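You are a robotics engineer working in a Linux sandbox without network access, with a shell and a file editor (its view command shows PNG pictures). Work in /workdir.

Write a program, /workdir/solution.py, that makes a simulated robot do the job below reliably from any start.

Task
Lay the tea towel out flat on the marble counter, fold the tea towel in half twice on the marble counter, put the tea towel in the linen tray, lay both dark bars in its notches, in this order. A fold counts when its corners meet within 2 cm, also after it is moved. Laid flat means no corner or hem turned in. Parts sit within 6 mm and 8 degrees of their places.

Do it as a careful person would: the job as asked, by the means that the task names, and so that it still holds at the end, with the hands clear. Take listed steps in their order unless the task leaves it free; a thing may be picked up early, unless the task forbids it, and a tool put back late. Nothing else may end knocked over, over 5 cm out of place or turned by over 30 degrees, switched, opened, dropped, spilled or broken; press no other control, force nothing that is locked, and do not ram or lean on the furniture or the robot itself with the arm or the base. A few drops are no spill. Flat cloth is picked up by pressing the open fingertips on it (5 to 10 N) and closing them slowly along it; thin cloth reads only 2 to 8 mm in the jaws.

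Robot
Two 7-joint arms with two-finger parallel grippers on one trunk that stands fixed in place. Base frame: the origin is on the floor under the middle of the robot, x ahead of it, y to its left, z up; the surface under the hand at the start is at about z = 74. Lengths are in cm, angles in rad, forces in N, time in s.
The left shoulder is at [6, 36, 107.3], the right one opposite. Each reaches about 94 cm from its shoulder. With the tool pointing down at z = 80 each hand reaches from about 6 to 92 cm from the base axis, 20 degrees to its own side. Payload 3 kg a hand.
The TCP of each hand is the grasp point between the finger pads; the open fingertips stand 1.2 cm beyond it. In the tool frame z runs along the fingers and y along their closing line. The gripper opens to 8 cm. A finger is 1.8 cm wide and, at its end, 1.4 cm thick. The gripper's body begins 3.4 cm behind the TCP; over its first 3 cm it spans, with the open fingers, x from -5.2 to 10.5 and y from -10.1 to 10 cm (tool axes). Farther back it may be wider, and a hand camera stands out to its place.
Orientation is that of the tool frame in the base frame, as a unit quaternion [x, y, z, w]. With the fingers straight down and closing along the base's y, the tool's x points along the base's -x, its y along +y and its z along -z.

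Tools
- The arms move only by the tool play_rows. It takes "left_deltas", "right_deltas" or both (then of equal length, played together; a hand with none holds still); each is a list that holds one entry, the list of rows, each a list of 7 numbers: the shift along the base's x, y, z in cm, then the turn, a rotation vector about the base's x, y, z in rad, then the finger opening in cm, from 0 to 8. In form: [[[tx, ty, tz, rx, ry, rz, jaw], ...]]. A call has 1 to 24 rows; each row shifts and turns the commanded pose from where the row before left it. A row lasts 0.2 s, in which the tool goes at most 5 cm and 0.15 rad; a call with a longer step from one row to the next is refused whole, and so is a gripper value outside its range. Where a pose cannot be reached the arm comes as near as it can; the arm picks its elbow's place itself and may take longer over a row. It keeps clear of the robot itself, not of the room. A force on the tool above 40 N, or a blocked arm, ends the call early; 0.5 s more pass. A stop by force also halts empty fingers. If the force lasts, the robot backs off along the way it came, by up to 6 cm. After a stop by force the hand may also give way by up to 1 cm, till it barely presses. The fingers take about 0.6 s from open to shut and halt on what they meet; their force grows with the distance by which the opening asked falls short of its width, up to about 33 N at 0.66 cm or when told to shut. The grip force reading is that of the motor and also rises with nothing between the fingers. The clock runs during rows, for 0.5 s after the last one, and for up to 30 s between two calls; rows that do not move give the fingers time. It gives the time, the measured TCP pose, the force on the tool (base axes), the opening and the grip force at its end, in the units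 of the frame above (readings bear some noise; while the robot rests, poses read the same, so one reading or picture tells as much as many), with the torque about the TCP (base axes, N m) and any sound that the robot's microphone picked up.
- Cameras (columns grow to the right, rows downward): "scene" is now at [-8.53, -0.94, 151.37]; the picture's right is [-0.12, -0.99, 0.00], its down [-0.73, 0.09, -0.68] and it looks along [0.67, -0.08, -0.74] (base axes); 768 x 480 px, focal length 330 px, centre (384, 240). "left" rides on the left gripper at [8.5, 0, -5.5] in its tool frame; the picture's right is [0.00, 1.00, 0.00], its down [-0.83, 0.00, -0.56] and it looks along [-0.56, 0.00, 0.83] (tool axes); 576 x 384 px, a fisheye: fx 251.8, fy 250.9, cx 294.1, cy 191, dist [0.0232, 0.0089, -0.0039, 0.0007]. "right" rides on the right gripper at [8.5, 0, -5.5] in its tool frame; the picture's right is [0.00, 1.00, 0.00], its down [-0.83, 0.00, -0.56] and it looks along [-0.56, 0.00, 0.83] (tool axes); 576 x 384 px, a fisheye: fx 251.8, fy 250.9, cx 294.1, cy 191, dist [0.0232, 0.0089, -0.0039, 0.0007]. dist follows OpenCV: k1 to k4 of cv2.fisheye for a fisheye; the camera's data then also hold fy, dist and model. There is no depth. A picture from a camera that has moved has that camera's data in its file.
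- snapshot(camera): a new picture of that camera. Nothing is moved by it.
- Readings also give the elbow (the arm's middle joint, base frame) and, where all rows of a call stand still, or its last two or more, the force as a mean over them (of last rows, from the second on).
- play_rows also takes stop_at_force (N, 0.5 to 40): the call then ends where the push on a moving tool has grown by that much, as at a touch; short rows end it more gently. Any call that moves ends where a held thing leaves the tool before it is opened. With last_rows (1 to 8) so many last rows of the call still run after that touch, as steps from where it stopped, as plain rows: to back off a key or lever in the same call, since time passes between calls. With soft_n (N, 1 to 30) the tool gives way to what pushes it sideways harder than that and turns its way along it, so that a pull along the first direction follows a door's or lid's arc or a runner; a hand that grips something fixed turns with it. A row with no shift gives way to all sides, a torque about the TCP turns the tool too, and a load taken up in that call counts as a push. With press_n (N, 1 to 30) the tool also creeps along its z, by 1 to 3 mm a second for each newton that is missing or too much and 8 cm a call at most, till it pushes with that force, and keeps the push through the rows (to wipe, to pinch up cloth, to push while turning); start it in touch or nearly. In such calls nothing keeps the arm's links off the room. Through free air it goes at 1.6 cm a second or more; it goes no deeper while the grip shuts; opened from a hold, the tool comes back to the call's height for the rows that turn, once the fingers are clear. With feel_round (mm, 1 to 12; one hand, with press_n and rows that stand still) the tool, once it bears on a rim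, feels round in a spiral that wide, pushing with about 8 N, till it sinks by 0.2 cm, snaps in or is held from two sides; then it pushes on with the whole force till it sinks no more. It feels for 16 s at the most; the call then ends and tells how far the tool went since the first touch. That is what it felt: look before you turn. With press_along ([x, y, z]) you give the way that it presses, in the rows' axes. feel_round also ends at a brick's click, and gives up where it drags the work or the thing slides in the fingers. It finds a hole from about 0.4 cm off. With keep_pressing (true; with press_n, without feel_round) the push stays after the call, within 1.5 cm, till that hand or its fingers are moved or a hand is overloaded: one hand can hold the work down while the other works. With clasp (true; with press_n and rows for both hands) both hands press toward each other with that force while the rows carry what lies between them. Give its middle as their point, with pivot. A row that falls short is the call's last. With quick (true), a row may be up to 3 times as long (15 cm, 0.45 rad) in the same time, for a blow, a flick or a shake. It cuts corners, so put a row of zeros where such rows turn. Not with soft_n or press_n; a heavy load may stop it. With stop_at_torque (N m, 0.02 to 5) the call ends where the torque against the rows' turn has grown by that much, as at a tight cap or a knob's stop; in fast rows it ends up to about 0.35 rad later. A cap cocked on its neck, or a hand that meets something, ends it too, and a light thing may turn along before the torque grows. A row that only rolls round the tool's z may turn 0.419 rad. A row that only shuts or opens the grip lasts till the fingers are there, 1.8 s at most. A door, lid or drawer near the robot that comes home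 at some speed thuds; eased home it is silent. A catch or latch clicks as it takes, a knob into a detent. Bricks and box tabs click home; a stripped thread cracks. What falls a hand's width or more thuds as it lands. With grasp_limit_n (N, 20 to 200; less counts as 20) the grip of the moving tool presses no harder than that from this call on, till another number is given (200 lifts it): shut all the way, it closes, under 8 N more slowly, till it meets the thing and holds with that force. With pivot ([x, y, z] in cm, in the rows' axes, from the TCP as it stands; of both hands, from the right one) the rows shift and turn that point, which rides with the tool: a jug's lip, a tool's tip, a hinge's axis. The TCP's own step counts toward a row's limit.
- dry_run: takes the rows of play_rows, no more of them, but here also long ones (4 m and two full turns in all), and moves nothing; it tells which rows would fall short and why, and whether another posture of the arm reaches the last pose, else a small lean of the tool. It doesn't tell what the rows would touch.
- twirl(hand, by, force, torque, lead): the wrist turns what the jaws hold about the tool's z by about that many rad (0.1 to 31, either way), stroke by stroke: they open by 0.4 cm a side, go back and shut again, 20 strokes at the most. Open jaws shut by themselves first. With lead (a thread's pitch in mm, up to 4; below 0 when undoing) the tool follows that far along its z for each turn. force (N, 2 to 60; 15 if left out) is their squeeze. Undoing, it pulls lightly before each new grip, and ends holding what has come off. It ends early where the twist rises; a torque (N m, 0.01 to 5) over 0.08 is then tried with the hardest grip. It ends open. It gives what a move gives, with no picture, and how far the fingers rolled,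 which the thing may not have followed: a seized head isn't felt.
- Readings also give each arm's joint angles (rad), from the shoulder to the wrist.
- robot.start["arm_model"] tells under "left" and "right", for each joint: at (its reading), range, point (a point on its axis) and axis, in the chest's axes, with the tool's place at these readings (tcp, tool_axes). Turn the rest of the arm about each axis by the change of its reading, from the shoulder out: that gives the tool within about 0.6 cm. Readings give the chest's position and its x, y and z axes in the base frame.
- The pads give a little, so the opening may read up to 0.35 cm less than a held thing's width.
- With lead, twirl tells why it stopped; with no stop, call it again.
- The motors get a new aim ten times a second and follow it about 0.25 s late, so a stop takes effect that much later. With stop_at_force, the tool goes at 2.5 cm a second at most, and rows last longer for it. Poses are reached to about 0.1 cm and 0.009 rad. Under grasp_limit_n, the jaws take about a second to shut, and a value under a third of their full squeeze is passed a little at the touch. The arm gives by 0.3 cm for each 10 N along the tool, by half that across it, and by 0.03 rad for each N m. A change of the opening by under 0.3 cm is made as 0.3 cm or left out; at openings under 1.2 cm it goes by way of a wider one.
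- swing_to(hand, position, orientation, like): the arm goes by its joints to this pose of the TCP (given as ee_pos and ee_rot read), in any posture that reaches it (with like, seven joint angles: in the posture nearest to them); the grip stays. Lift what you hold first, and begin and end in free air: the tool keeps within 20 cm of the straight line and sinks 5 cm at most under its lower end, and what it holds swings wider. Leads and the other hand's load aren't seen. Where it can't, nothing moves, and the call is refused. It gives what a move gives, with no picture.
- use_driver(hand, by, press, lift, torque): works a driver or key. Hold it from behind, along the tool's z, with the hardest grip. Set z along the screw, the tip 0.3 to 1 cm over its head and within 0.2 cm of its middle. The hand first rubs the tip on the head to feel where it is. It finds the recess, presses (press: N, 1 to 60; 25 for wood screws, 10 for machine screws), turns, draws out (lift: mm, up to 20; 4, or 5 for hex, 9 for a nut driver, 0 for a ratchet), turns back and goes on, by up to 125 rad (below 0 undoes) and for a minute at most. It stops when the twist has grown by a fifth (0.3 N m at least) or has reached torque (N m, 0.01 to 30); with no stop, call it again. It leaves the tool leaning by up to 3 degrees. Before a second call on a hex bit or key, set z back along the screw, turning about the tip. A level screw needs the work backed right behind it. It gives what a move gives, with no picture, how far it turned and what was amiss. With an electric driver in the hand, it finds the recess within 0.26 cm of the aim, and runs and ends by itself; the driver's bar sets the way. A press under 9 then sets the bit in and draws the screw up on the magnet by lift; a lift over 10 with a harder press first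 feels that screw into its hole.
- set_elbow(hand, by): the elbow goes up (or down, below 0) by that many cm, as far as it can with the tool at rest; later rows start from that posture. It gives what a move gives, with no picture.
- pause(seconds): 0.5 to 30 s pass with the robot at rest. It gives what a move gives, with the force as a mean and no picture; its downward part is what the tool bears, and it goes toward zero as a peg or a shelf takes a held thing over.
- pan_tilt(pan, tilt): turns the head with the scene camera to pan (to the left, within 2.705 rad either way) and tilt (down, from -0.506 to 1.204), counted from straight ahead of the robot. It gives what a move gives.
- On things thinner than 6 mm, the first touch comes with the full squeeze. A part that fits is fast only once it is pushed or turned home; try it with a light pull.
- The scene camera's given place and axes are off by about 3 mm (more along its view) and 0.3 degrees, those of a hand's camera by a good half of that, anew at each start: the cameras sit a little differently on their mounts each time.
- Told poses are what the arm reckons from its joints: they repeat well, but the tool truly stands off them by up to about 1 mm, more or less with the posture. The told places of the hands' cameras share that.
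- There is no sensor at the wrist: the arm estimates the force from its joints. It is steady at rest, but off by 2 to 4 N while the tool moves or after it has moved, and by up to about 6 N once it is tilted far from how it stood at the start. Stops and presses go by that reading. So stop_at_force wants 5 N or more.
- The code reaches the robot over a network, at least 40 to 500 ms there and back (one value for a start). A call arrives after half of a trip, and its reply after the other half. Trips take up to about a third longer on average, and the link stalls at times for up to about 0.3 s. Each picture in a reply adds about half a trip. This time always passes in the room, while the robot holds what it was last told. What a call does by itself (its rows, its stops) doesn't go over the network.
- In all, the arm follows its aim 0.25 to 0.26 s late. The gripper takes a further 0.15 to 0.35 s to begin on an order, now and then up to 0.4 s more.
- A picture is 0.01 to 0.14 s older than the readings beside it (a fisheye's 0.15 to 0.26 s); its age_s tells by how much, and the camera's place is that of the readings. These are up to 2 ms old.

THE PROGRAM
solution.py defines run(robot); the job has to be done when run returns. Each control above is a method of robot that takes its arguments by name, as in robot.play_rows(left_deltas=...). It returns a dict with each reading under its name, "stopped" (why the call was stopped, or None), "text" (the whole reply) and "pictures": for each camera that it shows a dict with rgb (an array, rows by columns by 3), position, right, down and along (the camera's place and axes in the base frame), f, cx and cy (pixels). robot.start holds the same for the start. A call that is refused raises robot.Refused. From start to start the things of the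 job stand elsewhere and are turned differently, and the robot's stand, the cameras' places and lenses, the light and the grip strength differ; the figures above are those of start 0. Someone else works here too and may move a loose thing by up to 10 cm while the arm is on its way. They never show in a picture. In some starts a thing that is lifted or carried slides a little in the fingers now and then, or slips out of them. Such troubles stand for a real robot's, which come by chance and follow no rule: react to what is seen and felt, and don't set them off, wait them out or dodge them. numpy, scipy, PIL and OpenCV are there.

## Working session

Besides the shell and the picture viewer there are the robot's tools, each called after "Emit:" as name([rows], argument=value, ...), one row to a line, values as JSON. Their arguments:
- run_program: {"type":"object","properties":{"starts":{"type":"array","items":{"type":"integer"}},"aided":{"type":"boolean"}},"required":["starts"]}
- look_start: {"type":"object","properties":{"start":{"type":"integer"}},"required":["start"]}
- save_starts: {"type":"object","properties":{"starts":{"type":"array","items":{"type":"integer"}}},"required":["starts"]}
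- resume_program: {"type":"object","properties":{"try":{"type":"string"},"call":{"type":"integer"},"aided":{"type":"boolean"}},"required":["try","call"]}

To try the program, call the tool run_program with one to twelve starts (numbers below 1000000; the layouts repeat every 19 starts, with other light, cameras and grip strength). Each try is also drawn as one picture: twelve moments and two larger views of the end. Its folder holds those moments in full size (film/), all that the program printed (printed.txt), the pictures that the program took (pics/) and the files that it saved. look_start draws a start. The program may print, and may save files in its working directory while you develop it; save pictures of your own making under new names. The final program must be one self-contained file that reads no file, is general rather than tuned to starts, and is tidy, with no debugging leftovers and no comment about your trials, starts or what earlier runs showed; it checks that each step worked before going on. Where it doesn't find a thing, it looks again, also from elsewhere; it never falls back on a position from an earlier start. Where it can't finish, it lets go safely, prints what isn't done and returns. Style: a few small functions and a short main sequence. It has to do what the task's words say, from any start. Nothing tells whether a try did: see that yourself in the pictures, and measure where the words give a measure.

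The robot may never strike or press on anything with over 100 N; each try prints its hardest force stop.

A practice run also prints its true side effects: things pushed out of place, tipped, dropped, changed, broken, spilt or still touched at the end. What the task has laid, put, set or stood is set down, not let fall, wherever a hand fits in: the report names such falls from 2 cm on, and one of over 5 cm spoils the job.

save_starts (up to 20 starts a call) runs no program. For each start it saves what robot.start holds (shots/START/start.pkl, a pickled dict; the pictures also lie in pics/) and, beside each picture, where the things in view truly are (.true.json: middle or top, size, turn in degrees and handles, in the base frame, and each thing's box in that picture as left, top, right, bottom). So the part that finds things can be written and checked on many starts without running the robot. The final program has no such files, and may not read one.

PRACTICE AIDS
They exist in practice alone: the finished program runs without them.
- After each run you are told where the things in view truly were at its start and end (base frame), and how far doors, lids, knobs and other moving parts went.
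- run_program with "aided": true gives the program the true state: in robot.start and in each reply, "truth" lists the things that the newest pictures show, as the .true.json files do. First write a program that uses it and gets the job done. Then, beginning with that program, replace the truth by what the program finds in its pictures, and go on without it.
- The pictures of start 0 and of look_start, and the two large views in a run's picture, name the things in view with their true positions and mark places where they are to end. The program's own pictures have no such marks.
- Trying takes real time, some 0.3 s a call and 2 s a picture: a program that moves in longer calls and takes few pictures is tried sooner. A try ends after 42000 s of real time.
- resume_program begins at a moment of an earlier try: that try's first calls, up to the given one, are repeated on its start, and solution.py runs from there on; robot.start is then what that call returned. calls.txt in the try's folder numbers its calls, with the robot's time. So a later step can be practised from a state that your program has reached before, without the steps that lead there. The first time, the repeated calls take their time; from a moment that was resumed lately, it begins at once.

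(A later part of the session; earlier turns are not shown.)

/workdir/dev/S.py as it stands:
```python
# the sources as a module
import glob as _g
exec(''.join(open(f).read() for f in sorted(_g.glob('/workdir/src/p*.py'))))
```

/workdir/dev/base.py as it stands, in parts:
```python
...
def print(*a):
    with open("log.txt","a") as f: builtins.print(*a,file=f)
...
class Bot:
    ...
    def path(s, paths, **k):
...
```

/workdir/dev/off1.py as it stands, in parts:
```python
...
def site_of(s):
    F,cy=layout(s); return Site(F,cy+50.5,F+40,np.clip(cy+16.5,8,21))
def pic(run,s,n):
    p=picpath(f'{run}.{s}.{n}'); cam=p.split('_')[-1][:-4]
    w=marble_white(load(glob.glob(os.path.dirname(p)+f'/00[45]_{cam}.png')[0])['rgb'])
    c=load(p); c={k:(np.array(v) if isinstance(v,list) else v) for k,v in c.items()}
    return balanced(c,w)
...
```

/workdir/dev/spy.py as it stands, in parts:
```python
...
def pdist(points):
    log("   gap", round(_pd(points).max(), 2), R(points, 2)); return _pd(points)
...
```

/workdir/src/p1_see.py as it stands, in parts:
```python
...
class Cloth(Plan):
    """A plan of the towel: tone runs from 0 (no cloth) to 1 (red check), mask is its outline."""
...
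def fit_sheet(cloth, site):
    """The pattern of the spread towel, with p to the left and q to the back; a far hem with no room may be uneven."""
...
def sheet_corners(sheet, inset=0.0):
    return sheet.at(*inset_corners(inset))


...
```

```bash
cd /workdir; cat > dev/endq.py <<'E'
import sys,glob,re,numpy as np
from scipy.spatial.distance import pdist,squareform
names=['fr','nr','nl','fl']
rows=[]
for run in sys.argv[1:]:
  for d in sorted(glob.glob(f'runs/{int(run):03d}_start*')):
    try: L=open(d+'/log.txt').read().split('\n')
    except: continue
    sw=None; yaw=0; reds=''; gap=0
    for l in L:
        w=l.split()
        if l.startswith('      Y '): yaw=eval(w[1])[3]
        if l.startswith('   flat'): reds=''.join(w[2:])
        if l.startswith('   gap'): gap=float(w[1])
        if l.startswith('   peek swing'): sw=np.array(eval(w[2]))
        if l.startswith('   peek tray') and sw is not None:
            P=np.array(eval(w[2])); D=squareform(pdist(P)); i,j=np.unravel_index(D.argmax(),D.shape)
            a=np.radians((yaw+45)%90-45); Rm=np.array([[np.cos(a),np.sin(a)],[-np.sin(a),np.cos(a)]])
            Q=(P[:,:2]-P[0,:2])@Rm.T   # x: along long side inward, y: -short inward
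            Q=np.c_[Q[:,0],-Q[:,1]]
            S=(sw[:,:2]-sw[0,:2])[:,::-1]  # long inward = +y, short inward = +x
            print(d[5:],reds,'est %.1f sw %.1f tray %.2f/%.2f %s-%s'%(gap,pdist(sw[:,:2]).max(),pdist(P[:,:2]).max(),D.max(),names[i],names[j]),'| sw',' '.join('%+.1f,%+.1f'%tuple(s) for s in S[1:]),'| tr',' '.join('%+.1f,%+.1f'%tuple(s) for s in Q[1:]),'z',(P[:,2]-74.8).round(1))
            rows.append(np.r_[S[1:].ravel(),Q[1:].ravel(),P[:,2]-74.8])
A=np.array(rows); print(len(A)); print('med',np.median(A,0).round(2)); print('mad',(1.48*np.median(abs(A-np.median(A,0)),0)).round(2))
E
python3 dev/endq.py 84 86 87 88 89 91 92 93 94
```

```text
084_start361 (1,0) est 1.1 sw 0.9 tray 1.08/1.77 fr-fl | sw +0.0,-0.1 -0.7,+0.5 +0.2,+0.4 | tr +0.0,-0.0 -0.2,+1.0 +0.6,+0.9 z [0.1 0.3 0.7 1.5]
084_start361 (1,0) est 1.1 sw 0.9 tray 1.17/1.64 fr-fl | sw +0.0,-0.1 -0.7,+0.5 +0.2,+0.4 | tr +0.1,-0.1 -0.3,+1.0 +0.6,+0.8 z [0.1 0.2 0.6 1.4]
084_start362 (1,1) est 1.0 sw 1.6 tray 1.49/1.85 nr-nl | sw -1.0,+0.2 +0.4,-0.6 -0.2,-0.6 | tr -0.7,+0.6 +0.7,+0.1 +0.2,+0.1 z [0.1 0.2 1.3 1.4]
084_start362 (1,1) est 1.0 sw 1.6 tray 1.49/1.85 nr-nl | sw -1.0,+0.2 +0.4,-0.6 -0.2,-0.6 | tr -0.7,+0.6 +0.7,+0.1 +0.2,+0.1 z [0.1 0.2 1.3 1.4]
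084_start364 (1,0) est 1.2 sw 1.4 tray 1.39/1.42 nl-fl | sw -0.4,-0.2 -1.2,+0.4 -0.1,-0.4 | tr -0.3,-0.2 -0.7,+0.6 +0.6,+0.1 z [0.1 0.3 0.6 0.9]
084_start364 (1,0) est 1.2 sw 1.4 tray 1.39/1.42 nl-fl | sw -0.4,-0.2 -1.2,+0.4 -0.1,-0.4 | tr -0.2,-0.2 -0.7,+0.6 +0.6,+0.1 z [0.1 0.3 0.6 0.9]
084_start366 (1,0) est 1.2 sw 1.2 tray 1.06/1.30 fr-fl | sw -0.1,-0.1 -1.2,+0.0 -0.5,+0.0 | tr +0.0,+0.1 -0.7,+0.8 +0.0,+0.7 z [0.1 0.3 0.8 1.2]
084_start366 (1,0) est 1.2 sw 1.2 tray 1.06/1.22 fr-fl | sw -0.1,-0.1 -1.2,+0.0 -0.5,+0.0 | tr +0.0,+0.1 -0.7,+0.8 +0.0,+0.7 z [0.1 0.3 0.7 1.1]
084_start367 (1,0) est 1.5 sw 1.1 tray 1.33/2.01 fr-fl | sw -0.4,+0.4 -0.2,-0.6 +0.5,-0.3 | tr -0.4,+0.4 +0.1,-0.2 +0.9,+0.1 z [0.1 1.  1.1 1.9]
084_start367 (1,0) est 1.5 sw 1.1 tray 1.14/1.88 fr-fl | sw -0.4,+0.4 -0.2,-0.6 +0.5,-0.3 | tr -0.3,+0.4 +0.2,-0.1 +0.8,+0.1 z [0.1 1.  1.  1.8]
084_start370 (1,0) est 1.1 sw 1.0 tray 1.00/1.39 fr-fl | sw +0.4,+0.1 -0.6,-0.2 +0.3,-0.3 | tr +0.3,+0.1 -0.3,-0.0 +0.7,+0.1 z [0.1 0.3 0.8 1.3]
084_start370 (1,0) est 1.1 sw 1.0 tray 0.91/1.22 fr-fl | sw +0.4,+0.1 -0.6,-0.2 +0.3,-0.3 | tr +0.3,+0.1 -0.2,-0.0 +0.7,+0.1 z [0.1 0.3 0.6 1.1]
084_start371 (1,1) est 0.8 sw 0.7 tray 0.70/1.19 fr-fl | sw -0.3,-0.1 +0.4,-0.2 -0.2,-0.2 | tr -0.2,+0.2 +0.5,+0.2 +0.2,+0.4 z [0.1 0.2 0.9 1.2]
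084_start371 (1,1) est 0.8 sw 0.7 tray 0.70/1.16 fr-fl | sw -0.3,-0.1 +0.4,-0.2 -0.2,-0.2 | tr -0.2,+0.2 +0.5,+0.2 +0.3,+0.5 z [0.1 0.3 0.7 1.1]
084_start374 (1,1) est 1.0 sw 1.2 tray 1.36/1.58 fr-nl | sw -0.6,-0.1 -1.0,+0.6 -1.2,-0.1 | tr -0.3,+0.3 -0.8,+1.1 -0.7,+0.8 z [0.1 0.1 0.9 1.2]
084_start374 (1,1) est 1.0 sw 1.2 tray 1.22/1.53 fr-fl | sw -0.6,-0.1 -1.0,+0.6 -1.2,-0.1 | tr -0.3,+0.3 -0.7,+1.0 -0.7,+0.8 z [0.1 0.1 0.9 1.2]
084_start375 (1,0) est 1.4 sw 0.9 tray 1.20/1.79 fr-fl | sw +0.2,+0.2 +0.3,-0.5 +0.9,-0.3 | tr -0.1,+0.1 +0.5,-0.1 +1.1,+0.2 z [0.1 0.3 0.4 1.5]
084_start375 (1,0) est 1.4 sw 0.9 tray 1.12/1.71 fr-fl | sw +0.2,+0.2 +0.3,-0.5 +0.9,-0.3 | tr +0.0,+0.1 +0.5,-0.1 +1.1,+0.2 z [0.1 0.2 0.4 1.4]
084_start376 (1,0) est 1.3 sw 1.4 tray 0.91/1.14 fr-nl | sw -0.3,-0.4 -1.3,-0.6 -0.4,-0.6 | tr +0.0,-0.0 -0.7,-0.0 +0.2,+0.1 z [0.1 0.3 1.  1.2]
084_start376 (1,0) est 1.3 sw 1.4 tray 0.91/1.12 fr-fl | sw -0.3,-0.4 -1.3,-0.6 -0.4,-0.6 | tr -0.1,-0.0 -0.7,-0.0 +0.2,+0.1 z [0.1 0.3 0.9 1.2]
084_start393 (1,0) est 1.1 sw 1.5 tray 1.30/1.63 fr-fl | sw +0.0,-0.1 -0.8,+0.8 +0.4,-0.1 | tr +0.1,-0.1 -0.3,+0.9 +0.9,+0.4 z [0.1 0.2 0.6 1.4]
084_start393 (1,0) est 1.1 sw 1.5 tray 1.39/1.71 fr-fl | sw +0.0,-0.1 -0.8,+0.8 +0.4,-0.1 | tr +0.1,-0.1 -0.3,+1.0 +1.0,+0.5 z [0.1 0.2 0.5 1.4]
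086_start400 (1,0) est 0.3 sw 0.8 tray 1.14/2.22 fr-fl | sw +0.2,+0.2 -0.2,-0.3 +0.5,+0.0 | tr +0.2,+0.2 +0.0,-0.0 +0.9,+0.7 z [0.1 0.3 0.9 2. ]
086_start406 (1,1) est 0.7 sw 1.9 tray 2.05/2.60 fr-fl | sw -0.2,-0.2 +1.4,+0.8 +0.0,+0.0 | tr -1.4,-1.5 +0.3,-0.5 -0.7,-1.2 z [0.1 0.4 1.5 2.3]
086_start408 (1,0) est 1.1 sw 1.2 tray 1.10/1.64 fr-fl | sw -0.1,+0.0 -0.6,+0.1 +0.6,-0.1 | tr -0.1,-0.0 -0.3,+0.3 +0.8,+0.3 z [0.1 0.3 0.8 1.5]
086_start412 (1,0) est 1.2 sw 1.2 tray 1.30/1.39 nl-fl | sw +0.0,+0.1 -1.2,+0.0 +0.0,-0.3 | tr +0.1,+0.2 -0.8,+0.3 +0.5,+0.3 z [0.1 0.3 0.8 1.3]
086_start419 (1,0) est 1.0 sw 1.0 tray 0.90/1.17 fr-fl | sw +0.5,-0.5 -0.4,-0.1 +0.5,-0.2 | tr +0.1,-0.4 -0.5,+0.1 +0.4,+0.1 z [0.1 0.5 0.9 1.2]
086_start425 (1,0) est 1.1 sw 1.5 tray 1.34/1.95 nr-nl | sw +0.2,-0.3 -1.1,+0.4 +0.3,-0.1 | tr +0.0,-0.2 -1.0,+0.3 +0.2,-0.3 z [0.1 0.1 1.7 1.7]
086_start427 (1,0) est 0.4 sw 0.7 tray 0.50/1.21 fr-fl | sw +0.6,+0.3 +0.1,+0.0 +0.4,-0.2 | tr +0.2,+0.1 +0.2,-0.1 +0.5,-0.0 z [0.1 0.3 0.8 1.2]
086_start438 (1,0) est 1.1 sw 1.4 tray 1.39/1.52 nl-fl | sw +0.1,+0.1 -1.1,+0.4 +0.1,-0.4 | tr +0.1,-0.0 -0.6,+0.5 +0.7,-0.0 z [0.1 0.3 0.7 1.3]
086_start444 (1,0) est 0.6 sw 0.5 tray 0.73/1.40 fr-fl | sw +0.2,+0.2 +0.0,-0.2 +0.5,-0.2 | tr +0.0,-0.2 +0.1,-0.2 +0.7,-0.2 z [0.1 0.3 1.  1.3]
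086_start446 (1,1) est 1.3 sw 0.8 tray 4.68/5.17 fr-fl | sw -0.5,+0.1 +0.3,+0.2 -0.4,-0.2 | tr -0.4,+0.5 +0.5,+1.3 -1.3,+4.5 z [0.1 0.1 2.  2.3]
086_start446 (1,1) est 1.5 sw 1.0 tray 0.51/1.56 fr-fl | sw -0.5,-0.1 +0.1,-0.2 -0.9,-0.4 | tr -0.4,-0.0 +0.1,+0.1 -0.4,+0.1 z [0.1 0.2 1.1 1.6]
086_start482 (0,0) est 0.8 sw 0.8 tray 0.63/2.26 fr-fl | sw -0.5,+0.1 +0.2,+0.1 -0.5,-0.3 | tr -0.3,-0.1 -0.1,+0.5 -0.3,+0.4 z [0.1 0.2 1.9 2.3]
088_start494 (1,0) est 0.9 sw 0.9 tray 0.86/1.00 fr-fl | sw -0.5,+0.0 -0.9,+0.1 -0.5,+0.0 | tr -0.3,+0.2 -0.5,+0.7 +0.0,+0.6 z [0.1 0.2 0.6 0.9]
088_start502 (1,0) est 1.5 sw 0.8 tray 0.61/1.24 fr-fl | sw -0.2,-0.1 -0.6,-0.5 -0.2,-0.3 | tr +0.0,-0.0 -0.3,-0.0 +0.3,+0.1 z [0.1 0.6 0.9 1.3]
088_start503 (1,0) est 0.7 sw 0.6 tray 0.76/1.26 fr-fl | sw +0.3,+0.0 +0.3,-0.2 +0.6,-0.2 | tr +0.2,+0.2 +0.3,+0.2 +0.7,+0.3 z [0.1 0.3 0.7 1.1]
088_start505 (1,1) est 0.6 sw 0.7 tray 0.85/1.45 fr-fl | sw -0.3,+0.1 +0.3,+0.4 -0.3,+0.1 | tr -0.3,+0.3 +0.3,+0.8 +0.1,+0.8 z [0.2 1.1 1.3 1.4]
088_start507 (1,0) est 1.1 sw 1.4 tray 1.48/1.59 fr-fl | sw +0.0,+0.0 -1.0,+1.0 +0.0,+0.4 | tr +0.1,-0.0 -0.6,+1.3 +0.3,+1.0 z [0.1 0.3 0.6 1.3]
088_start509 (1,1) est 0.8 sw 3.3 tray 3.27/3.31 fr-nl | sw -0.2,-0.1 +3.0,+0.8 +0.1,-0.4 | tr +0.1,+0.1 +3.0,+1.3 +1.4,+0.2 z [0.1 1.1 0.6 0.8]
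088_start510 (1,0) est 1.2 sw 1.6 tray 1.39/1.66 nl-fl | sw +0.1,-0.1 -1.2,+0.7 +0.1,-0.2 | tr +0.2,+0.1 -0.7,+1.0 +0.6,+0.5 z [0.4 0.6 0.2 1.1]
088_start514 (0,0) est 1.2 sw 3.3 tray 3.08/3.08 nr-nl | sw -0.9,+1.5 +1.7,-0.5 +0.3,-0.6 | tr -0.9,+1.5 +1.6,-0.3 +0.9,-0.1 z [0.1 0.2 0.3 1.4]
088_start520 (1,0) est 1.5 sw 1.0 tray 1.12/1.49 fr-fl | sw +0.1,+0.0 -0.3,+0.3 +0.7,+0.0 | tr +0.1,-0.1 -0.4,+0.4 +0.7,+0.2 z [0.1 0.2 0.8 1.4]
088_start539 (1,0) est 1.2 sw 1.3 tray 1.25/1.44 nl-fl | sw +0.1,+0.3 -0.6,+0.5 +0.6,+0.0 | tr -0.2,-0.2 -0.6,-0.2 +0.5,-0.8 z [0.1 0.2 0.3 1. ]
44
med [-0.1   0.   -0.6   0.    0.1  -0.2   0.    0.1  -0.3   0.25  0.5   0.2
  0.1   0.3   0.8   1.3 ]
mad [0.44 0.15 0.89 0.59 0.52 0.15 0.3  0.15 0.59 0.52 0.44 0.3  0.   0.15
 0.3  0.15]
```

```bash
cd /workdir; cat dev/off8.py dev/off7.py dev/off1.py; python3 dev/off8.py 95 572 575 581 582 580 2>&1 | tail -60
```

```text
import sys;sys.path.insert(0,'/workdir/dev')
from off1 import *
import json
run=int(sys.argv[1])
for s in map(int,sys.argv[2:]):
  site=site_of(s); print('==',s); k=0
  for p in sorted(glob.glob(f'keep/{run:03d}_start{s}/pics/*t.json'),key=lambda p:int(os.path.basename(p).split('_')[0])):
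    n=int(os.path.basename(p).split('_')[0]); c=json.load(open(p)); P=c['position']
    if 'left' in p and abs(P[2]-112.5)<1 and n>20:
        cl=Cloth(pic(run,s,n),site); k=0
        try:
            sh=fit_sheet(cl,site)
            if sh.misfit<.14: print(n,'U %.2f'%unevenness(cl,sh,site.front+.5,0),sh.reds,'skew %.2f lack %.2f'%(skew(sh),lacking_skew(sh)),np.round(8.49-np.linalg.norm(sheet_corners(sh)-sheet_corners(sh,6),axis=1),1),np.round(sides(sheet_corners(sh)),1),round(sh.flaw,2),flush=True)
            else: print(n,'-')
        except Trouble: print(n,'x',end=' ')
    if 'right' in p and abs(P[2]-102.5)<.6 and abs(P[1]-site.lane+36)<2.5:
        x=site.front+20.5
        if k==0: lower=with_mate(outermost(Cloth(pic(run,s,n),site,TOP+.3))+.2,(x,0)); shift=np.array([.1,-.9])
        else:
            cl=Cloth(pic(run,s,n),site,TOP+.8); top=fit_top(cl,sh.reds,outermost(cl))
            upper=with_mate(top.at(LONG/2,SHORT/2),np.array([x+shift[0]-.35,0])+CREEP)
            Q=np.vstack([lower,upper,outermost(cl)+CREEP]); miss=lower.mean(0)-upper.mean(0); shift=shift+np.clip(.85*miss,-1.5,1.5)
            print('    swing',n,'misfit %.3f gap %.2f'%(top.misfit,pdist(Q).max()),np.round(Q-lower[0],1).tolist())
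        k+=1
import sys;sys.path.insert(0,'/workdir/dev')
from tools import *
ims=[]
for a in sys.argv[2:]:
    spec,x,y,z,r=a.split(','); x,y,z,r=map(float,(x,y,z,r)); c=load(picpath(spec))
    im=top(c,x-r,x+r,y-r,y+r,180/r,z); im=np.clip(im.astype('f')*200/np.percentile(im,80),0,255).astype('u1')[:360,:360].copy()
    cv2.putText(im,spec,(4,14),0,.5,(0,200,0),2); ims.append(im)
cv2.imwrite('/workdir/v/a.png',grid(ims,int(sys.argv[1])))
import sys;sys.path.insert(0,'/workdir/dev')
from tools import load,picpath,layout
import S,numpy as np,glob,os
from S import *
np.set_printoptions(precision=2,suppress=True)
def site_of(s):
    F,cy=layout(s); return Site(F,cy+50.5,F+40,np.clip(cy+16.5,8,21))
def pic(run,s,n):
    p=picpath(f'{run}.{s}.{n}'); cam=p.split('_')[-1][:-4]
    w=marble_white(load(glob.glob(os.path.dirname(p)+f'/00[45]_{cam}.png')[0])['rgb'])
    c=load(p); c={k:(np.array(v) if isinstance(v,list) else v) for k,v in c.items()}
    return balanced(c,w)
if __name__=='__main__':
    site=site_of(548)
    sh=fit_sheet(Cloth(pic(90,548,100),site),site); print(sh.reds,skew(sh),sheet_corners(sh))
    sh0=fit_sheet(Cloth(pic(90,548,89),site),site); print(skew(sh0))
    x=site.front+20.5
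    lower=with_mate(outermost(Cloth(pic(90,548,118),site,TOP+.3))+.2,(x,0))
    cl=Cloth(pic(90,548,123),site,TOP+.8); top=fit_top(cl,sh.reds,outermost(cl))
    hand=np.array([x+.1+.35,0])
    upper=with_mate(top.at(LONG/2,SHORT/2),hand+CREEP)
    P=np.vstack([lower,upper,outermost(cl)+CREEP]); print(P,top.misfit,pdist(P).max())
== 572
73 U 0.69 (1, 0) skew -0.82 lack 2.72 [-0.  -0.2 -0.2  0.1] [45.7 35.2 45.4 35.2] 0.18
84 U 0.68 (1, 0) skew 1.50 lack 0.40 [ 0.  -0.3 -0.1  0.3] [45.5 34.4 44.9 35.3] 0.18
    swing 108 misfit 0.047 gap 1.51 [[0.0, 0.0], [0.2, 0.0], [-0.6, -0.5], [1.0, -0.5], [-0.4, -1.1]]
== 575
71 U 0.55 (1, 0) skew -1.08 lack 2.98 [-0.2 -0.1 -0.2  0.1] [46.1 35.1 45.3 34.7] 0.14
82 U 0.56 (1, 0) skew 1.81 lack 0.09 [-0.2 -0.2 -0.1  0.1] [45.4 34.4 44.5 35. ] 0.13
    swing 106 misfit 0.047 gap 2.30 [[0.0, 0.0], [1.4, 0.0], [0.8, -0.8], [0.8, -0.8], [0.4, -2.1]]
115 x 135 U 0.49 (1, 0) skew -0.20 lack 2.10 [ 0.  -0.1 -0.2  0.1] [45.3 35.1 45.6 34.9] 0.13
145 U 0.50 (1, 0) skew 1.46 lack 0.44 [-0.1 -0.1 -0.2 -0.1] [45.1 34.7 45.7 35.3] 0.13
155 U 0.48 (1, 0) skew 1.31 lack 0.59 [-0.2 -0.2 -0.2 -0. ] [45.1 34.6 45.5 35.4] 0.13
    swing 177 misfit 0.044 gap 1.74 [[0.0, 0.0], [0.6, 0.0], [0.2, -1.3], [0.6, -1.3], [0.6, -1.7]]
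== 581
73 U 0.78 (1, 0) skew -0.77 lack 2.67 [ 0.1 -0.1  0.   0.3] [45.6 34.9 45.  34.2] 0.14
84 U 0.58 (1, 0) skew 1.60 lack 0.30 [ 0.  -0.2  0.   0.3] [44.9 34.5 44.4 34.8] 0.14
    swing 107 misfit 0.059 gap 1.55 [[0.0, 0.0], [0.6, 0.0], [0.5, 0.5], [0.3, 0.5], [0.3, -1.0]]
== 582
80 U 0.58 (1, 0) skew -1.09 lack 2.99 [-0.  -0.4 -0.4  0.3] [45.4 35.7 45.2 34.8] 0.15
91 U 0.59 (1, 0) skew 1.95 lack -0.05 [ 0.1 -0.7 -0.3  0.3] [45.4 35.1 44.7 34.9] 0.15
113 x 122 x 159 x 193 x 241 U 1.03 (1, 1) skew -0.19 lack 0.19 [ 0.2  0.  -0.7 -0.5] [45.2 36.1 45.9 35.8] 0.27
    swing 263 misfit 0.052 gap 2.02 [[0.0, 0.0], [-0.2, 0.0], [-1.0, -0.3], [1.0, -0.3], [-0.4, -0.3]]
271 x 289 U 0.96 (1, 1) skew 0.20 lack -0.20 [ 0.2 -0.1 -0.4 -0. ] [46.2 35.3 45.3 34.8] 0.25
    swing 309 misfit 0.054 gap 2.72 [[0.0, 0.0], [-0.6, 0.0], [-1.6, -0.7], [1.2, -0.7], [-0.8, -0.3]]
317 x 335 x 386 U 1.34 (1, 1) skew -0.03 lack 0.03 [-0.   0.3  1.  -0. ] [45.7 34.2 45.2 34.2] 0.32
401 U 1.32 (1, 1) skew 0.22 lack -0.22 [-0.1  0.1  1.1 -0. ] [45.8 34.1 44.9 34.8] 0.34
417 U 1.29 (1, 1) skew 0.30 lack -0.30 [-0.   0.1  1.1 -0.1] [45.8 34.2 45.  34.9] 0.32
467 U 3.68 (1, 1) skew -0.20 lack 0.20 [0.  0.1 1.6 1.2] [45.4 34.5 44.  31.3] 0.43
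483 U 1.51 (1, 1) skew 0.62 lack -0.62 [-0.2 -0.1  1.3 -0.2] [45.7 34.9 43.7 35.5] 0.28
499 U 1.47 (1, 1) skew 0.64 lack -0.64 [-0.2 -0.1  1.3 -0.2] [45.7 34.9 43.7 35.6] 0.28
508 U 1.39 (1, 1) skew 0.33 lack -0.33 [-0.1 -0.1  1.2 -0.2] [45.9 35.  44.3 35.4] 0.29
    swing 528 misfit 0.057 gap 2.36 [[0.0, 0.0], [-0.6, 0.0], [-1.4, -0.4], [1.0, -0.4], [-0.6, -0.3]]
== 580
60 x 114 U 1.41 (1, 1) skew 0.35 lack -0.35 [-0.2 -0.3  0.5 -0.7] [45.7 35.1 44.8 35.9] 0.37
131 U 1.32 (1, 1) skew 0.35 lack -0.35 [-0.2 -0.3  0.4 -0.6] [45.7 35.3 44.6 36.2] 0.34
149 U 1.33 (1, 1) skew 0.38 lack -0.38 [-0.2 -0.4  0.5 -0.5] [45.8 35.3 44.6 36.2] 0.35
203 U 1.11 (1, 1) skew 0.35 lack -0.35 [ 0.  -0.4  0.3 -0.5] [45.7 35.  45.4 35.6] 0.29
    swing 224 misfit 0.044 gap 2.45 [[0.0, 0.0], [0.6, 0.0], [-0.8, -1.2], [1.6, -1.2], [-0.3, -0.7]]
```

```bash
cd /workdir; cat > dev/off9.py <<'E'
import sys;sys.path.insert(0,'/workdir/dev')
from off1 import *
import subprocess
specs=[]
for a in sys.argv[2:]:
    run,s,n,k=map(int,a.split('.')); site=site_of(s)
    sh=fit_sheet(Cloth(pic(run,s,n),site),site); c=sheet_corners(sh,2)[k]
    specs.append(f'{run}.{s}.{n},{c[0]},{c[1]},74.1,6')
subprocess.run(['python3','dev/off7.py',sys.argv[1]]+specs)
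E
python3 dev/off9.py 4 95.582.386.2 95.582.417.2 95.582.483.2 95.582.508.2 90.548.100.2 95.580.149.2 95.580.203.2 95.581.84.2
```

```text
(no output)
```

View /workdir/v/a.png

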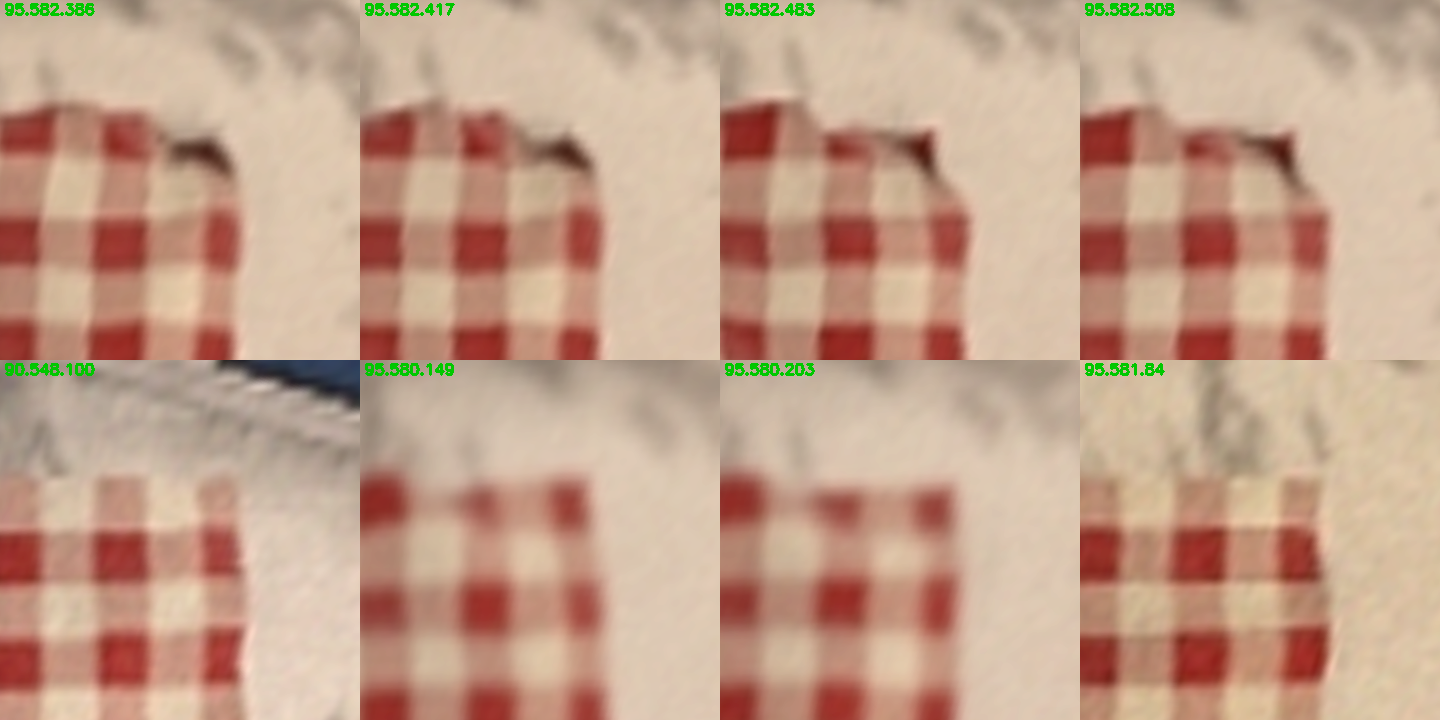

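```bash
cd /workdir; grep -H "^   pat" runs/08[6-9]*/log.txt runs/09*/log.txt 2>/dev/null | sed 's/runs.//; s/.log.txt//' | head -70; cat dev/g4.py; cat dev/g3.py | head -50
```

```text
088_start494:   pat left before [0.1,0.2,0.3,0.6] 0.91 0.93 [0.3,-0.1]
088_start494:   pat left after [0.1,0.2,0.3,0.6] 0.91 0.93 [0.3,-0.1]
088_start494:   pat right before [0.1,0.2,0.6,0.9] 0.86 0.99 [0.3,-0.3]
088_start494:   pat right after [0.1,0.2,0.6,0.9] 0.86 1.0 [0.3,-0.3]
088_start502:   pat left before [0.1,0.6,0.8,1.3] 0.86 1.27 [-0.1,0.4]
088_start502:   pat left after [0.1,0.3,0.5,1.0] 0.86 0.97 [0.0,0.3]
088_start502:   pat right before [0.1,0.6,1.0,1.3] 0.61 1.24 [-0.1,0.3]
088_start502:   pat right after [0.1,0.6,0.9,1.3] 0.61 1.24 [-0.1,0.3]
088_start503:   pat left before [0.1,0.3,0.5,1.0] 0.63 1.1 [-0.3,0.2]
088_start503:   pat left after [0.1,0.3,0.5,1.0] 0.63 1.1 [-0.3,0.2]
088_start503:   pat right before [0.1,0.3,0.7,1.1] 0.76 1.26 [0.3,-0.2]
088_start503:   pat right after [0.1,0.3,0.7,1.1] 0.76 1.26 [0.3,-0.2]
088_start505:   pat left before [0.1,1.0,1.3,1.7] 0.67 1.62 [0.2,0.2]
088_start505:   pat left after [0.1,0.9,1.1,1.4] 0.63 1.33 [0.1,0.1]
088_start505:   pat right before [0.2,1.1,1.3,1.4] 0.85 1.45 [-0.2,-0.2]
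088_start505:   pat right after [0.2,1.1,1.3,1.4] 0.85 1.45 [-0.2,-0.2]
088_start507:   pat left before [0.1,0.3,0.5,1.3] 1.49 1.5 [0.5,0.6]
088_start507:   pat left after [0.1,0.2,0.4,1.2] 1.49 1.5 [0.5,0.6]
088_start507:   pat right before [0.1,0.3,0.6,1.4] 1.48 1.69 [0.3,-0.7]
088_start507:   pat right after [0.1,0.3,0.6,1.3] 1.48 1.59 [0.2,-0.7]
088_start509:   pat left before [0.1,0.8,0.6,1.3] 3.26 3.26 [-0.1,0.0]
088_start509:   pat left after [0.1,0.6,0.6,0.8] 3.07 3.07 [0.0,-0.1]
088_start509:   pat right before [0.1,1.2,0.7,1.1] 3.31 3.36 [1.5,0.1]
088_start509:   pat right after [0.1,1.1,0.6,0.8] 3.27 3.31 [1.5,0.1]
088_start510:   pat left before [0.3,0.6,0.1,0.9] 1.5 1.7 [-0.0,0.7]
088_start510:   pat left after [0.3,0.5,0.1,0.8] 1.58 1.73 [0.1,0.7]
088_start510:   pat right before [0.4,0.6,0.2,1.2] 1.39 1.71 [0.8,-0.2]
088_start510:   pat right after [0.4,0.6,0.2,1.1] 1.39 1.66 [0.9,-0.2]
088_start514:   pat left before [0.1,0.2,0.1,1.1] 3.22 3.22 [-0.3,0.8]
088_start514:   pat left after [0.1,0.3,0.2,0.9] 3.14 3.14 [-0.3,0.7]
088_start514:   pat right before [0.1,0.2,0.3,1.5] 3.0 3.0 [1.7,-0.2]
088_start514:   pat right after [0.1,0.2,0.3,1.4] 3.08 3.08 [1.7,-0.2]
088_start520:   pat left before [0.1,0.3,0.8,1.6] 1.04 1.66 [0.1,1.2]
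088_start520:   pat left after [0.1,0.3,0.7,1.5] 1.08 1.53 [0.1,1.1]
088_start520:   pat right before [0.1,0.2,0.8,1.5] 1.12 1.58 [0.6,0.1]
088_start520:   pat right after [0.1,0.2,0.8,1.4] 1.12 1.49 [0.6,0.1]
088_start539:   pat left before [0.1,0.3,0.7,1.2] 1.3 1.39 [-0.1,0.9]
088_start539:   pat left after [0.1,0.3,0.6,1.0] 1.3 1.36 [-0.1,0.9]
088_start539:   pat right before [0.1,0.2,0.2,1.2] 1.17 1.54 [1.0,-0.1]
088_start539:   pat right after [0.1,0.2,0.3,1.0] 1.25 1.44 [1.0,-0.1]
SKEW = (1.9, (-0.5, 0.5)[START in (344, 351, 371, 446, 509, 309)])
ROUNDS = 9
_sc2 = see_corners
def see_corners(arms, site, z):
    if z < TOP + .5:
        arms.look("left"); arms.look("scene")
    return _sc2(arms, site, z)
def trial(robot):
    arms = Arms(robot)
    site = survey(arms)
    for cycle in range(2):
        try:
            sheet = spread(arms, site)
            fold_once(arms, site, sheet)
            fold_again(arms, site, sheet.reds, 9 if cycle else 0)
            if not cycle:
                unfold(arms, site, sheet.reds)
        except Trouble as trouble:
            print("Not done:", trouble)
            put_down(arms, site)
# the right hand lets go on purpose once, at different steps, to practise the way back
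TRIES, ROUNDS = 3, 8
_move = Arms.move
DONE = []
WHERE = {0: "lay_diagonal", 1: "lay_flat", 2: "fold_once"}.get(START - 500)
def move(self, step=4.8, **paths):
    caller = sys._getframe(1).f_code.co_name
    _move(self, step, **paths)
    if caller == WHERE and not DONE and (caller != "lay_flat" or self.at("right")[0] > 65):
        DONE.append(1); self.grip(3, "right"); self.rest(1.5); self.grip(0, "right")
        raise Trouble("test slip")
Arms.move = move
```

```bash
cd /workdir; cat > dev/endq2.py <<'E'
import sys,glob,re,numpy as np
from scipy.spatial.distance import pdist,squareform
names=['fr','nr','nl','fl']
for run in sys.argv[1:]:
  for d in sorted(glob.glob(f'runs/{int(run):03d}_start*')):
    try: L=open(d+'/log.txt').read().split('\n')
    except: continue
    order=None; T=None; out=[]; who=''; tips=''; worst=0
    def flush():
        global out,worst
        if out and len(out)>3: print(('BAD ' if worst>1.9 else 'ok  ')+' '.join(out))
        out=[]; worst=0
    for l in L:
        w=l.split()
        if not w: continue
        if l[0].isdigit():
            who=w[2] if len(w)>2 else ''
            if 'take_corners>grip' in who and out: out.append(re.search(r' (o[\d.]+)',l).group(1))
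            if who.startswith('spread') and order is not None: flush(); order=None
        if l.startswith('   fit_sheet'): tips='U%s fl%s %s'%(w[2],w[8],w[10])
        if l.startswith('      T '):
            T=np.array(eval(w[1]))
            if order is not None and ('put_in_tray' in who or 'check_stowed' in who):
                P=T[order]; D=squareform(pdist(P[:,:2])); k=D.sum(1).argmax(); worst=D.max()
                out.append('%s:%.1f%s'%(who.split('>')[1][:5],D.max(),names[k] if worst>1.6 else ''))
        if l.startswith('   flat') and T is not None:
            flush(); S=np.array(eval(w[1])); order=[int(np.linalg.norm(T-s,axis=1).argmin()) for s in S]; out=[d[5:],''.join(w[2:]),tips]
    flush()
E
python3 dev/endq2.py $(seq 79 94)
```

```text
ok  082_start324 (1,0) U1.04 fl0.16 [0.2,-0.1,0.1,0.1] slide:1.0 slide:1.0 take_:0.9 take_:0.9 o0.46 take_:1.3 take_:1.5 move:1.5 rest:1.5 move:1.5 feel:1.4 relea:1.0 relea:0.8
ok  082_start326 (1,0) U0.97 fl0.18 [0.3,-0.2,-0.2,0.4] slide:0.9 slide:0.9 take_:0.8 take_:0.6 o0.42 take_:0.9 take_:1.7fl move:1.6fl rest:1.6fl move:1.5 feel:1.4 relea:1.7fl relea:1.0
ok  082_start328 (1,0) U0.61 fl0.16 [-0.3,-0.2,-0.1,0.1] slide:1.2 slide:1.2 take_:1.0 take_:1.1 o0.42 take_:1.1 take_:1.0 move:1.2 rest:1.2 move:1.2 feel:1.2 relea:1.1 relea:1.1
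BAD 082_start330 (1,1) U1.06 fl0.27 [0.4,-0.3,-0.3,-0.4] slide:2.6nl slide:2.6nl slide:2.6nl take_:2.5nr take_:2.2nl o0.67 take_:1.7nl take_:1.7nl move:1.7nl rest:1.7nl move:2.0nl feel:2.0nl relea:1.8fr relea:2.2nl
ok  082_start334 (1,0) U0.65 fl0.17 [0.1,-0.1,-0.2,0.2] slide:0.9 slide:0.9 take_:0.9 take_:0.7 o0.41 take_:0.5 take_:1.3 move:1.2 rest:1.1 move:1.1 feel:0.9 relea:0.9 relea:0.8
ok  082_start336 (1,0) U0.77 fl0.20 [0.1,-0.2,0.2,0.2] slide:1.2 slide:1.2 take_:1.2 take_:0.9 o0.43 take_:1.1 take_:1.7fl move:1.3 rest:1.3 move:2.0fl feel:1.8fl relea:1.5 relea:1.2
BAD 082_start338 (1,1) U1.23 fl0.32 [1.0,-0.2,0.0,-0.8] slide:2.4nl slide:2.3nl slide:2.3nl take_:2.3nl take_:1.9nl o0.52 take_:1.9nl take_:1.6nl move:1.9nl rest:1.9nl move:1.6 feel:1.7nl relea:1.5 relea:1.9nl
ok  082_start339 (1,0) U0.80 fl0.21 [-0.2,-0.6,0.1,0.1] slide:1.2 slide:1.1 take_:1.1 take_:1.0 o0.42 take_:1.0 take_:1.7fl move:1.7fl rest:1.6fl move:1.7fl feel:1.6 relea:1.1 relea:1.0
ok  082_start341 (1,1) U1.00 fl0.26 [-0.1,-0.2,-0.2,-0.1] slide:1.6 slide:1.6 take_:1.6 o0.53 take_:1.4 take_:1.4 move:1.6 rest:1.5 move:1.4 feel:1.4 relea:1.3 relea:1.4
BAD 083_start342 (1,0) U0.73 fl0.16 [-0.0,-0.0,0.1,0.2] slide:1.7nl slide:1.7nl take_:1.8nl o0.43 take_:2.1nl take_:2.2nl move:2.3nl rest:2.3nl move:2.2nl feel:2.1nl relea:2.2nl relea:2.0nl
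ok  083_start343 (1,0) U1.14 fl0.17 [0.1,-0.2,-0.2,0.4] slide:0.8 slide:0.8 take_:0.7 take_:1.0 o0.42 take_:0.8 take_:1.5 move:1.4 rest:1.4 move:1.2 feel:1.3 relea:1.4 relea:0.7
ok  083_start344 (1,1) U1.02 fl0.27 [0.1,-0.1,-0.9,-0.4] slide:1.3 slide:1.3 take_:0.8 o0.41 take_:1.0 take_:0.6 move:0.6 rest:0.6 move:0.6 feel:0.6 relea:1.1 relea:0.4
BAD 083_start345 (1,1) U0.66 fl0.17 [-0.2,-0.5,-0.0,-0.4] slide:2.3nl slide:2.4nl slide:2.2nl take_:2.1nl take_:1.9nl o0.43 take_:2.0nl take_:1.1 move:1.2 rest:1.1 move:1.2 feel:1.3 relea:1.0 relea:2.3nl
ok  083_start346 (1,0) U0.82 fl0.21 [-0.2,-0.2,-0.2,0.1] slide:1.6 slide:1.6 take_:1.6 take_:1.5 o0.45 take_:1.7nl take_:1.6 move:1.5 rest:1.5 move:1.6 feel:1.5 relea:1.5 relea:1.6
ok  083_start347 (1,0) U0.74 fl0.19 [-0.3,-0.1,-0.4,0.0] slide:1.2 slide:1.2 take_:1.1 take_:0.9 o0.42 take_:1.1 take_:1.2 move:1.2 rest:1.2 move:1.2 feel:1.2 relea:1.1 relea:0.7
ok  083_start348 (1,0) U0.59 fl0.15 [-0.2,-0.1,-0.2,0.2] slide:1.0 slide:1.0 take_:1.0 take_:1.1 o0.43 take_:1.2 take_:1.4 move:1.4 rest:1.4 move:1.4 feel:1.2 relea:1.1 relea:0.8
ok  083_start351 (1,1) U0.41 fl0.11 [-0.5,-1.0,-0.8,-0.4] slide:1.5 slide:1.5 slide:1.2 slide:1.2 take_:1.2 take_:1.0 o0.45 take_:1.1 take_:0.4 move:0.4 rest:0.4 move:0.4 feel:0.5 relea:1.0 relea:0.6
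BAD 083_start354 (1,0) U0.86 fl0.15 [0.0,-0.0,-0.1,-0.1] slide:1.6nl slide:1.5 slide:1.5 take_:1.7nl o0.44 take_:2.0nl take_:1.9nl move:2.0nl rest:2.0nl move:1.9nl feel:1.9nl relea:2.0nl relea:2.1nl
ok  083_start357 (1,0) U0.70 fl0.18 [-0.2,-0.1,-0.0,0.3] slide:1.6fl slide:1.6fl take_:1.7fl o0.43 take_:1.8fl take_:1.9fl move:1.8fl rest:1.8fl move:1.8fl feel:1.8fl relea:1.9fl relea:1.7fl
ok  083_start359 (1,0) U0.74 fl0.15 [-0.4,-0.3,0.1,0.3] slide:1.5 take_:1.4 take_:1.3 o0.44 take_:1.1 take_:1.1 move:1.3 rest:1.3 move:1.2 feel:1.2 relea:1.4 relea:1.0
ok  084_start361 (1,0) U1.01 fl0.16 [-0.0,0.0,-0.1,0.1] slide:0.9 slide:0.9 slide:0.9 take_:1.0 o0.44 take_:1.0 take_:1.0 move:1.1 rest:1.1 move:1.1 feel:1.1 relea:1.2 relea:1.1
ok  084_start362 (1,1) U0.68 fl0.18 [-0.2,-0.3,-0.0,-0.6] slide:1.6nr slide:1.6nr take_:1.6nr take_:1.7nr o0.53 take_:1.6nr take_:1.6nr move:1.6 rest:1.6 move:1.6nr feel:1.6 relea:1.8nr relea:1.5
ok  084_start364 (1,0) U0.73 fl0.19 [-0.3,-0.5,0.3,-0.1] slide:1.5 slide:1.5 take_:1.4 o0.43 take_:1.5 take_:1.5 move:1.5 rest:1.5 move:1.5 feel:1.5 relea:1.4 relea:1.4
ok  084_start366 (1,0) U0.73 fl0.19 [-0.4,-0.1,0.2,0.3] slide:1.3 slide:1.4 take_:1.4 take_:1.2 o0.42 take_:1.1 take_:1.0 move:1.2 move:1.2 feel:1.1 relea:1.2 relea:1.1
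ok  084_start367 (1,0) U0.72 fl0.19 [-0.1,-0.2,-0.1,-0.2] slide:1.2 slide:1.2 take_:1.1 take_:1.2 o0.42 take_:1.7fl take_:1.8fl move:1.8fl rest:1.8fl move:1.9fl feel:1.9fl relea:1.7fl relea:1.3
ok  084_start370 (1,0) U1.22 fl0.14 [-0.5,-1.1,0.1,1.0] slide:1.2 slide:1.1 take_:1.0 take_:1.0 o0.46 take_:1.3 take_:1.6 move:1.5 rest:1.7fl move:1.4 feel:1.3 relea:1.2 relea:1.0
ok  084_start371 (1,1) U0.91 fl0.24 [0.2,-0.3,-0.5,-0.5] slide:0.6 slide:0.7 take_:0.6 take_:0.6 o0.47 take_:0.5 take_:0.7 move:0.7 rest:0.7 move:0.8 feel:0.7 relea:1.1 relea:0.7
ok  084_start374 (1,1) U0.66 fl0.17 [-0.0,-0.1,-0.1,-0.4] slide:1.5 slide:1.6 take_:1.5 take_:1.2 o0.55 take_:1.3 take_:1.1 move:1.4 rest:1.4 move:1.2 feel:1.2 relea:1.6fl relea:1.4
ok  084_start375 (1,0) U1.00 fl0.18 [-0.1,-0.3,-0.1,0.6] slide:0.9 slide:0.9 take_:0.9 take_:0.9 o0.44 take_:0.7 take_:1.0 move:0.8 rest:0.8 move:0.8 feel:0.8 relea:1.3 relea:1.2
ok  084_start376 (1,0) U0.69 fl0.18 [-0.1,-0.1,-0.3,0.1] slide:1.8nl slide:1.8nl take_:1.6nl take_:1.3 o0.43 take_:1.2 take_:0.8 move:0.7 rest:0.7 move:0.6 feel:0.6 relea:1.2 relea:0.9
ok  084_start393 (1,0) U0.90 fl0.18 [0.1,-0.2,-0.1,0.4] slide:1.5 slide:1.5 take_:1.5 o0.45 take_:1.5 take_:1.6nl move:1.7nl rest:1.7nl move:1.7nl feel:1.7nl relea:1.7nl relea:1.3
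ok  086_start400 (1,0) U0.94 fl0.20 [-0.1,-0.0,-0.1,0.2] slide:1.0 slide:1.1 take_:1.3 take_:1.4 o0.46 take_:1.6fl take_:1.5 move:1.6 rest:1.6 move:1.7fl feel:1.6 relea:2.3fl relea:1.1
BAD 086_start406 (1,1) U1.02 fl0.24 [0.2,-0.2,-0.7,-0.2] slide:1.6 slide:1.6nl take_:2.1fl take_:1.2 o0.66 take_:1.6 take_:1.2 move:1.7nr rest:1.7nr move:1.7nr feel:1.8nr relea:2.8fl relea:2.1nr
ok  086_start408 (1,0) U1.36 fl0.12 [-0.5,-0.8,0.1,0.6] slide:1.2 slide:1.1 take_:1.2 take_:1.3 o0.46 take_:1.2 take_:1.1 move:1.1 rest:1.1 move:1.1 feel:1.2 relea:1.5 relea:1.1
ok  086_start412 (1,0) U1.01 fl0.16 [-0.2,-0.0,-0.1,-0.0] slide:1.3 slide:1.3 take_:1.2 take_:1.3 o0.44 take_:1.3 take_:1.1 move:1.1 rest:1.2 move:1.1 feel:1.1 relea:1.3 relea:1.3
ok  086_start419 (1,0) U0.64 fl0.17 [-0.1,-0.1,-0.3,0.4] slide:1.3 slide:1.3 take_:1.3 take_:1.0 o0.44 take_:1.0 take_:1.1 move:1.1 rest:1.1 move:1.0 feel:1.0 relea:1.0 relea:0.9
ok  086_start425 (1,0) U0.92 fl0.24 [-0.2,0.1,-0.2,0.3] slide:1.5 slide:1.6 take_:3.0nl take_:2.8nl o0.62 take_:2.9nl take_:1.3 move:1.4 rest:1.4 move:1.5 feel:1.8nl relea:2.3fl relea:1.3
ok  086_start427 (1,0) U1.07 fl0.12 [-0.5,-0.5,-0.1,0.6] slide:1.3 slide:1.4 take_:1.3 take_:0.4 o0.46 take_:0.4 take_:1.3 move:1.3 rest:1.2 move:1.1 feel:0.9 relea:1.3 relea:0.5
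ok  086_start438 (1,0) U0.88 fl0.19 [-0.2,-0.0,0.1,0.3] slide:1.5 slide:1.5 take_:1.5 take_:1.4 o0.46 take_:1.4 take_:1.4 move:1.4 rest:1.4 move:1.4 feel:1.4 relea:1.5 relea:1.4
ok  086_start444 (1,0) U0.62 fl0.16 [-0.1,-0.2,-0.2,0.2] slide:0.7 slide:0.6 take_:2.5fr take_:1.7nr o0.49 take_:1.4 take_:1.4 move:1.5 rest:1.5 move:1.3 feel:1.2 relea:1.7fl relea:0.7
BAD 086_start446 (1,1) U0.81 fl0.11 [-0.7,-0.3,-0.5,-0.2] slide:0.8 slide:0.8 take_:0.6 take_:0.9 o0.42 take_:0.7 take_:0.7 move:0.5 rest:0.6 move:0.6 feel:0.6 relea:1.9fl relea:4.7fl
ok  086_start446 (1,1) U0.56 fl0.14 [0.2,-1.0,-0.5,-0.1] slide:1.2 slide:1.3 take_:1.1 take_:0.8 o0.42 take_:0.5 take_:1.3 move:1.3 rest:1.3 move:1.0 feel:0.8 relea:1.1 relea:0.5
ok  086_start482 (0,0) U1.07 fl0.21 [0.5,-0.3,-0.5,0.0] slide:2.0fr slide:2.0fr take_:3.0fl take_:1.5 o0.71 take_:1.5 take_:0.9 move:0.8 rest:0.9 move:0.8 feel:1.1 relea:2.2fl relea:0.6
ok  088_start494 (1,0) U0.68 fl0.18 [-0.3,-0.2,0.1,0.3] pat:0.9 pat:0.9 slide:1.1 slide:1.2 take_:1.2 take_:0.9 o0.45 take_:1.1 take_:1.1 move:1.0 rest:1.1 move:1.0 feel:0.9 relea:0.9 relea:0.9 check:0.8 check:0.9
ok  088_start502 (1,0) U0.75 fl0.19 [-0.2,-0.8,-0.6,0.3] pat:0.9 pat:0.8 pat:0.9 slide:1.2 slide:1.2 take_:0.8 o0.44 take_:0.8 take_:0.7 move:0.6 rest:0.7 move:0.5 feel:0.4 relea:1.0 relea:0.6 check:0.6 check:0.6 check:0.6
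ok  088_start503 (1,0) U1.33 fl0.19 [0.0,-0.3,-0.1,0.8] pat:0.5 pat:0.6 slide:0.6 slide:0.5 take_:0.5 take_:0.4 o0.44 take_:1.0 take_:2.0fl move:2.1fl rest:2.1fl move:2.1fl feel:2.0fl relea:1.2 relea:0.8 check:0.7 check:0.8
ok  088_start505 (1,1) U0.88 fl0.21 [-0.1,-0.1,-0.1,-0.2] pat:0.5 pat:0.5 pat:0.6 slide:1.0 slide:1.0 take_:0.9 take_:0.6 o0.42 take_:0.6 take_:0.7 move:0.8 rest:0.9 move:0.8 feel:0.6 relea:1.6 relea:0.9 check:0.8 check:0.7 check:0.9
ok  088_start507 (1,0) U0.76 fl0.17 [-0.1,-0.4,-0.2,-0.1] pat:1.5 pat:1.6 pat:1.5 slide:1.5 slide:1.5 take_:1.5 o0.46 take_:1.7nl take_:1.7nl move:1.7nl rest:1.7nl move:1.7nl feel:1.7nl relea:1.7nl relea:1.5 check:1.5 check:1.5 check:1.5
BAD 088_start509 (1,1) U0.72 fl0.19 [-0.2,0.1,-0.3,0.3] pat:3.3nl pat:3.2nl pat:3.1nl slide:3.1nl slide:3.0nl slide:2.9nl slide:2.9nl take_:2.8nl o0.39 take_:2.6nl take_:1.1 move:1.8nl rest:1.9nl move:1.3 feel:1.5 relea:1.7nl relea:3.3nl check:3.3nl check:3.3nl check:3.3nl
ok  088_start510 (1,0) U1.14 fl0.20 [-0.1,-0.4,0.2,0.6] pat:1.6 pat:1.6 slide:1.4 slide:1.5 take_:1.7nl o0.46 take_:1.6nl take_:1.6nl move:1.7nl rest:1.6nl move:1.6nl feel:1.7nl relea:1.6nl relea:1.4 check:1.4 check:1.5 check:1.4
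BAD 088_start514 (0,0) U1.36 fl0.18 [0.3,0.2,-0.6,-0.3] pat:3.2nr pat:3.1nr slide:3.0nr slide:2.9nr take_:3.0nr take_:3.0nr o0.45 take_:2.9nr take_:2.9nr move:2.9nr rest:2.9nr move:3.0nr feel:2.9nr relea:3.1nr relea:3.0nr check:3.0nr check:3.0nr check:3.1nr
ok  088_start520 (1,0) U0.88 fl0.20 [0.0,-0.1,-0.1,0.2] pat:1.1 pat:1.1 pat:1.1 slide:1.0 slide:1.1 take_:2.2fr take_:1.8nr o0.6 take_:1.4 take_:1.5 move:1.6 rest:1.6 move:1.5 feel:1.6 relea:2.3fl relea:1.1 check:1.1 check:1.0 check:1.1
ok  088_start539 (1,0) U1.22 fl0.20 [0.0,0.0,0.0,0.4] pat:1.4 pat:1.3 slide:1.3 take_:2.6fl take_:1.7fl o0.62 take_:2.9nl take_:1.8nl move:1.7nl rest:1.7nl move:2.0nl feel:2.2nl relea:1.9fl relea:1.2 check:1.2 check:1.3 check:1.3
```

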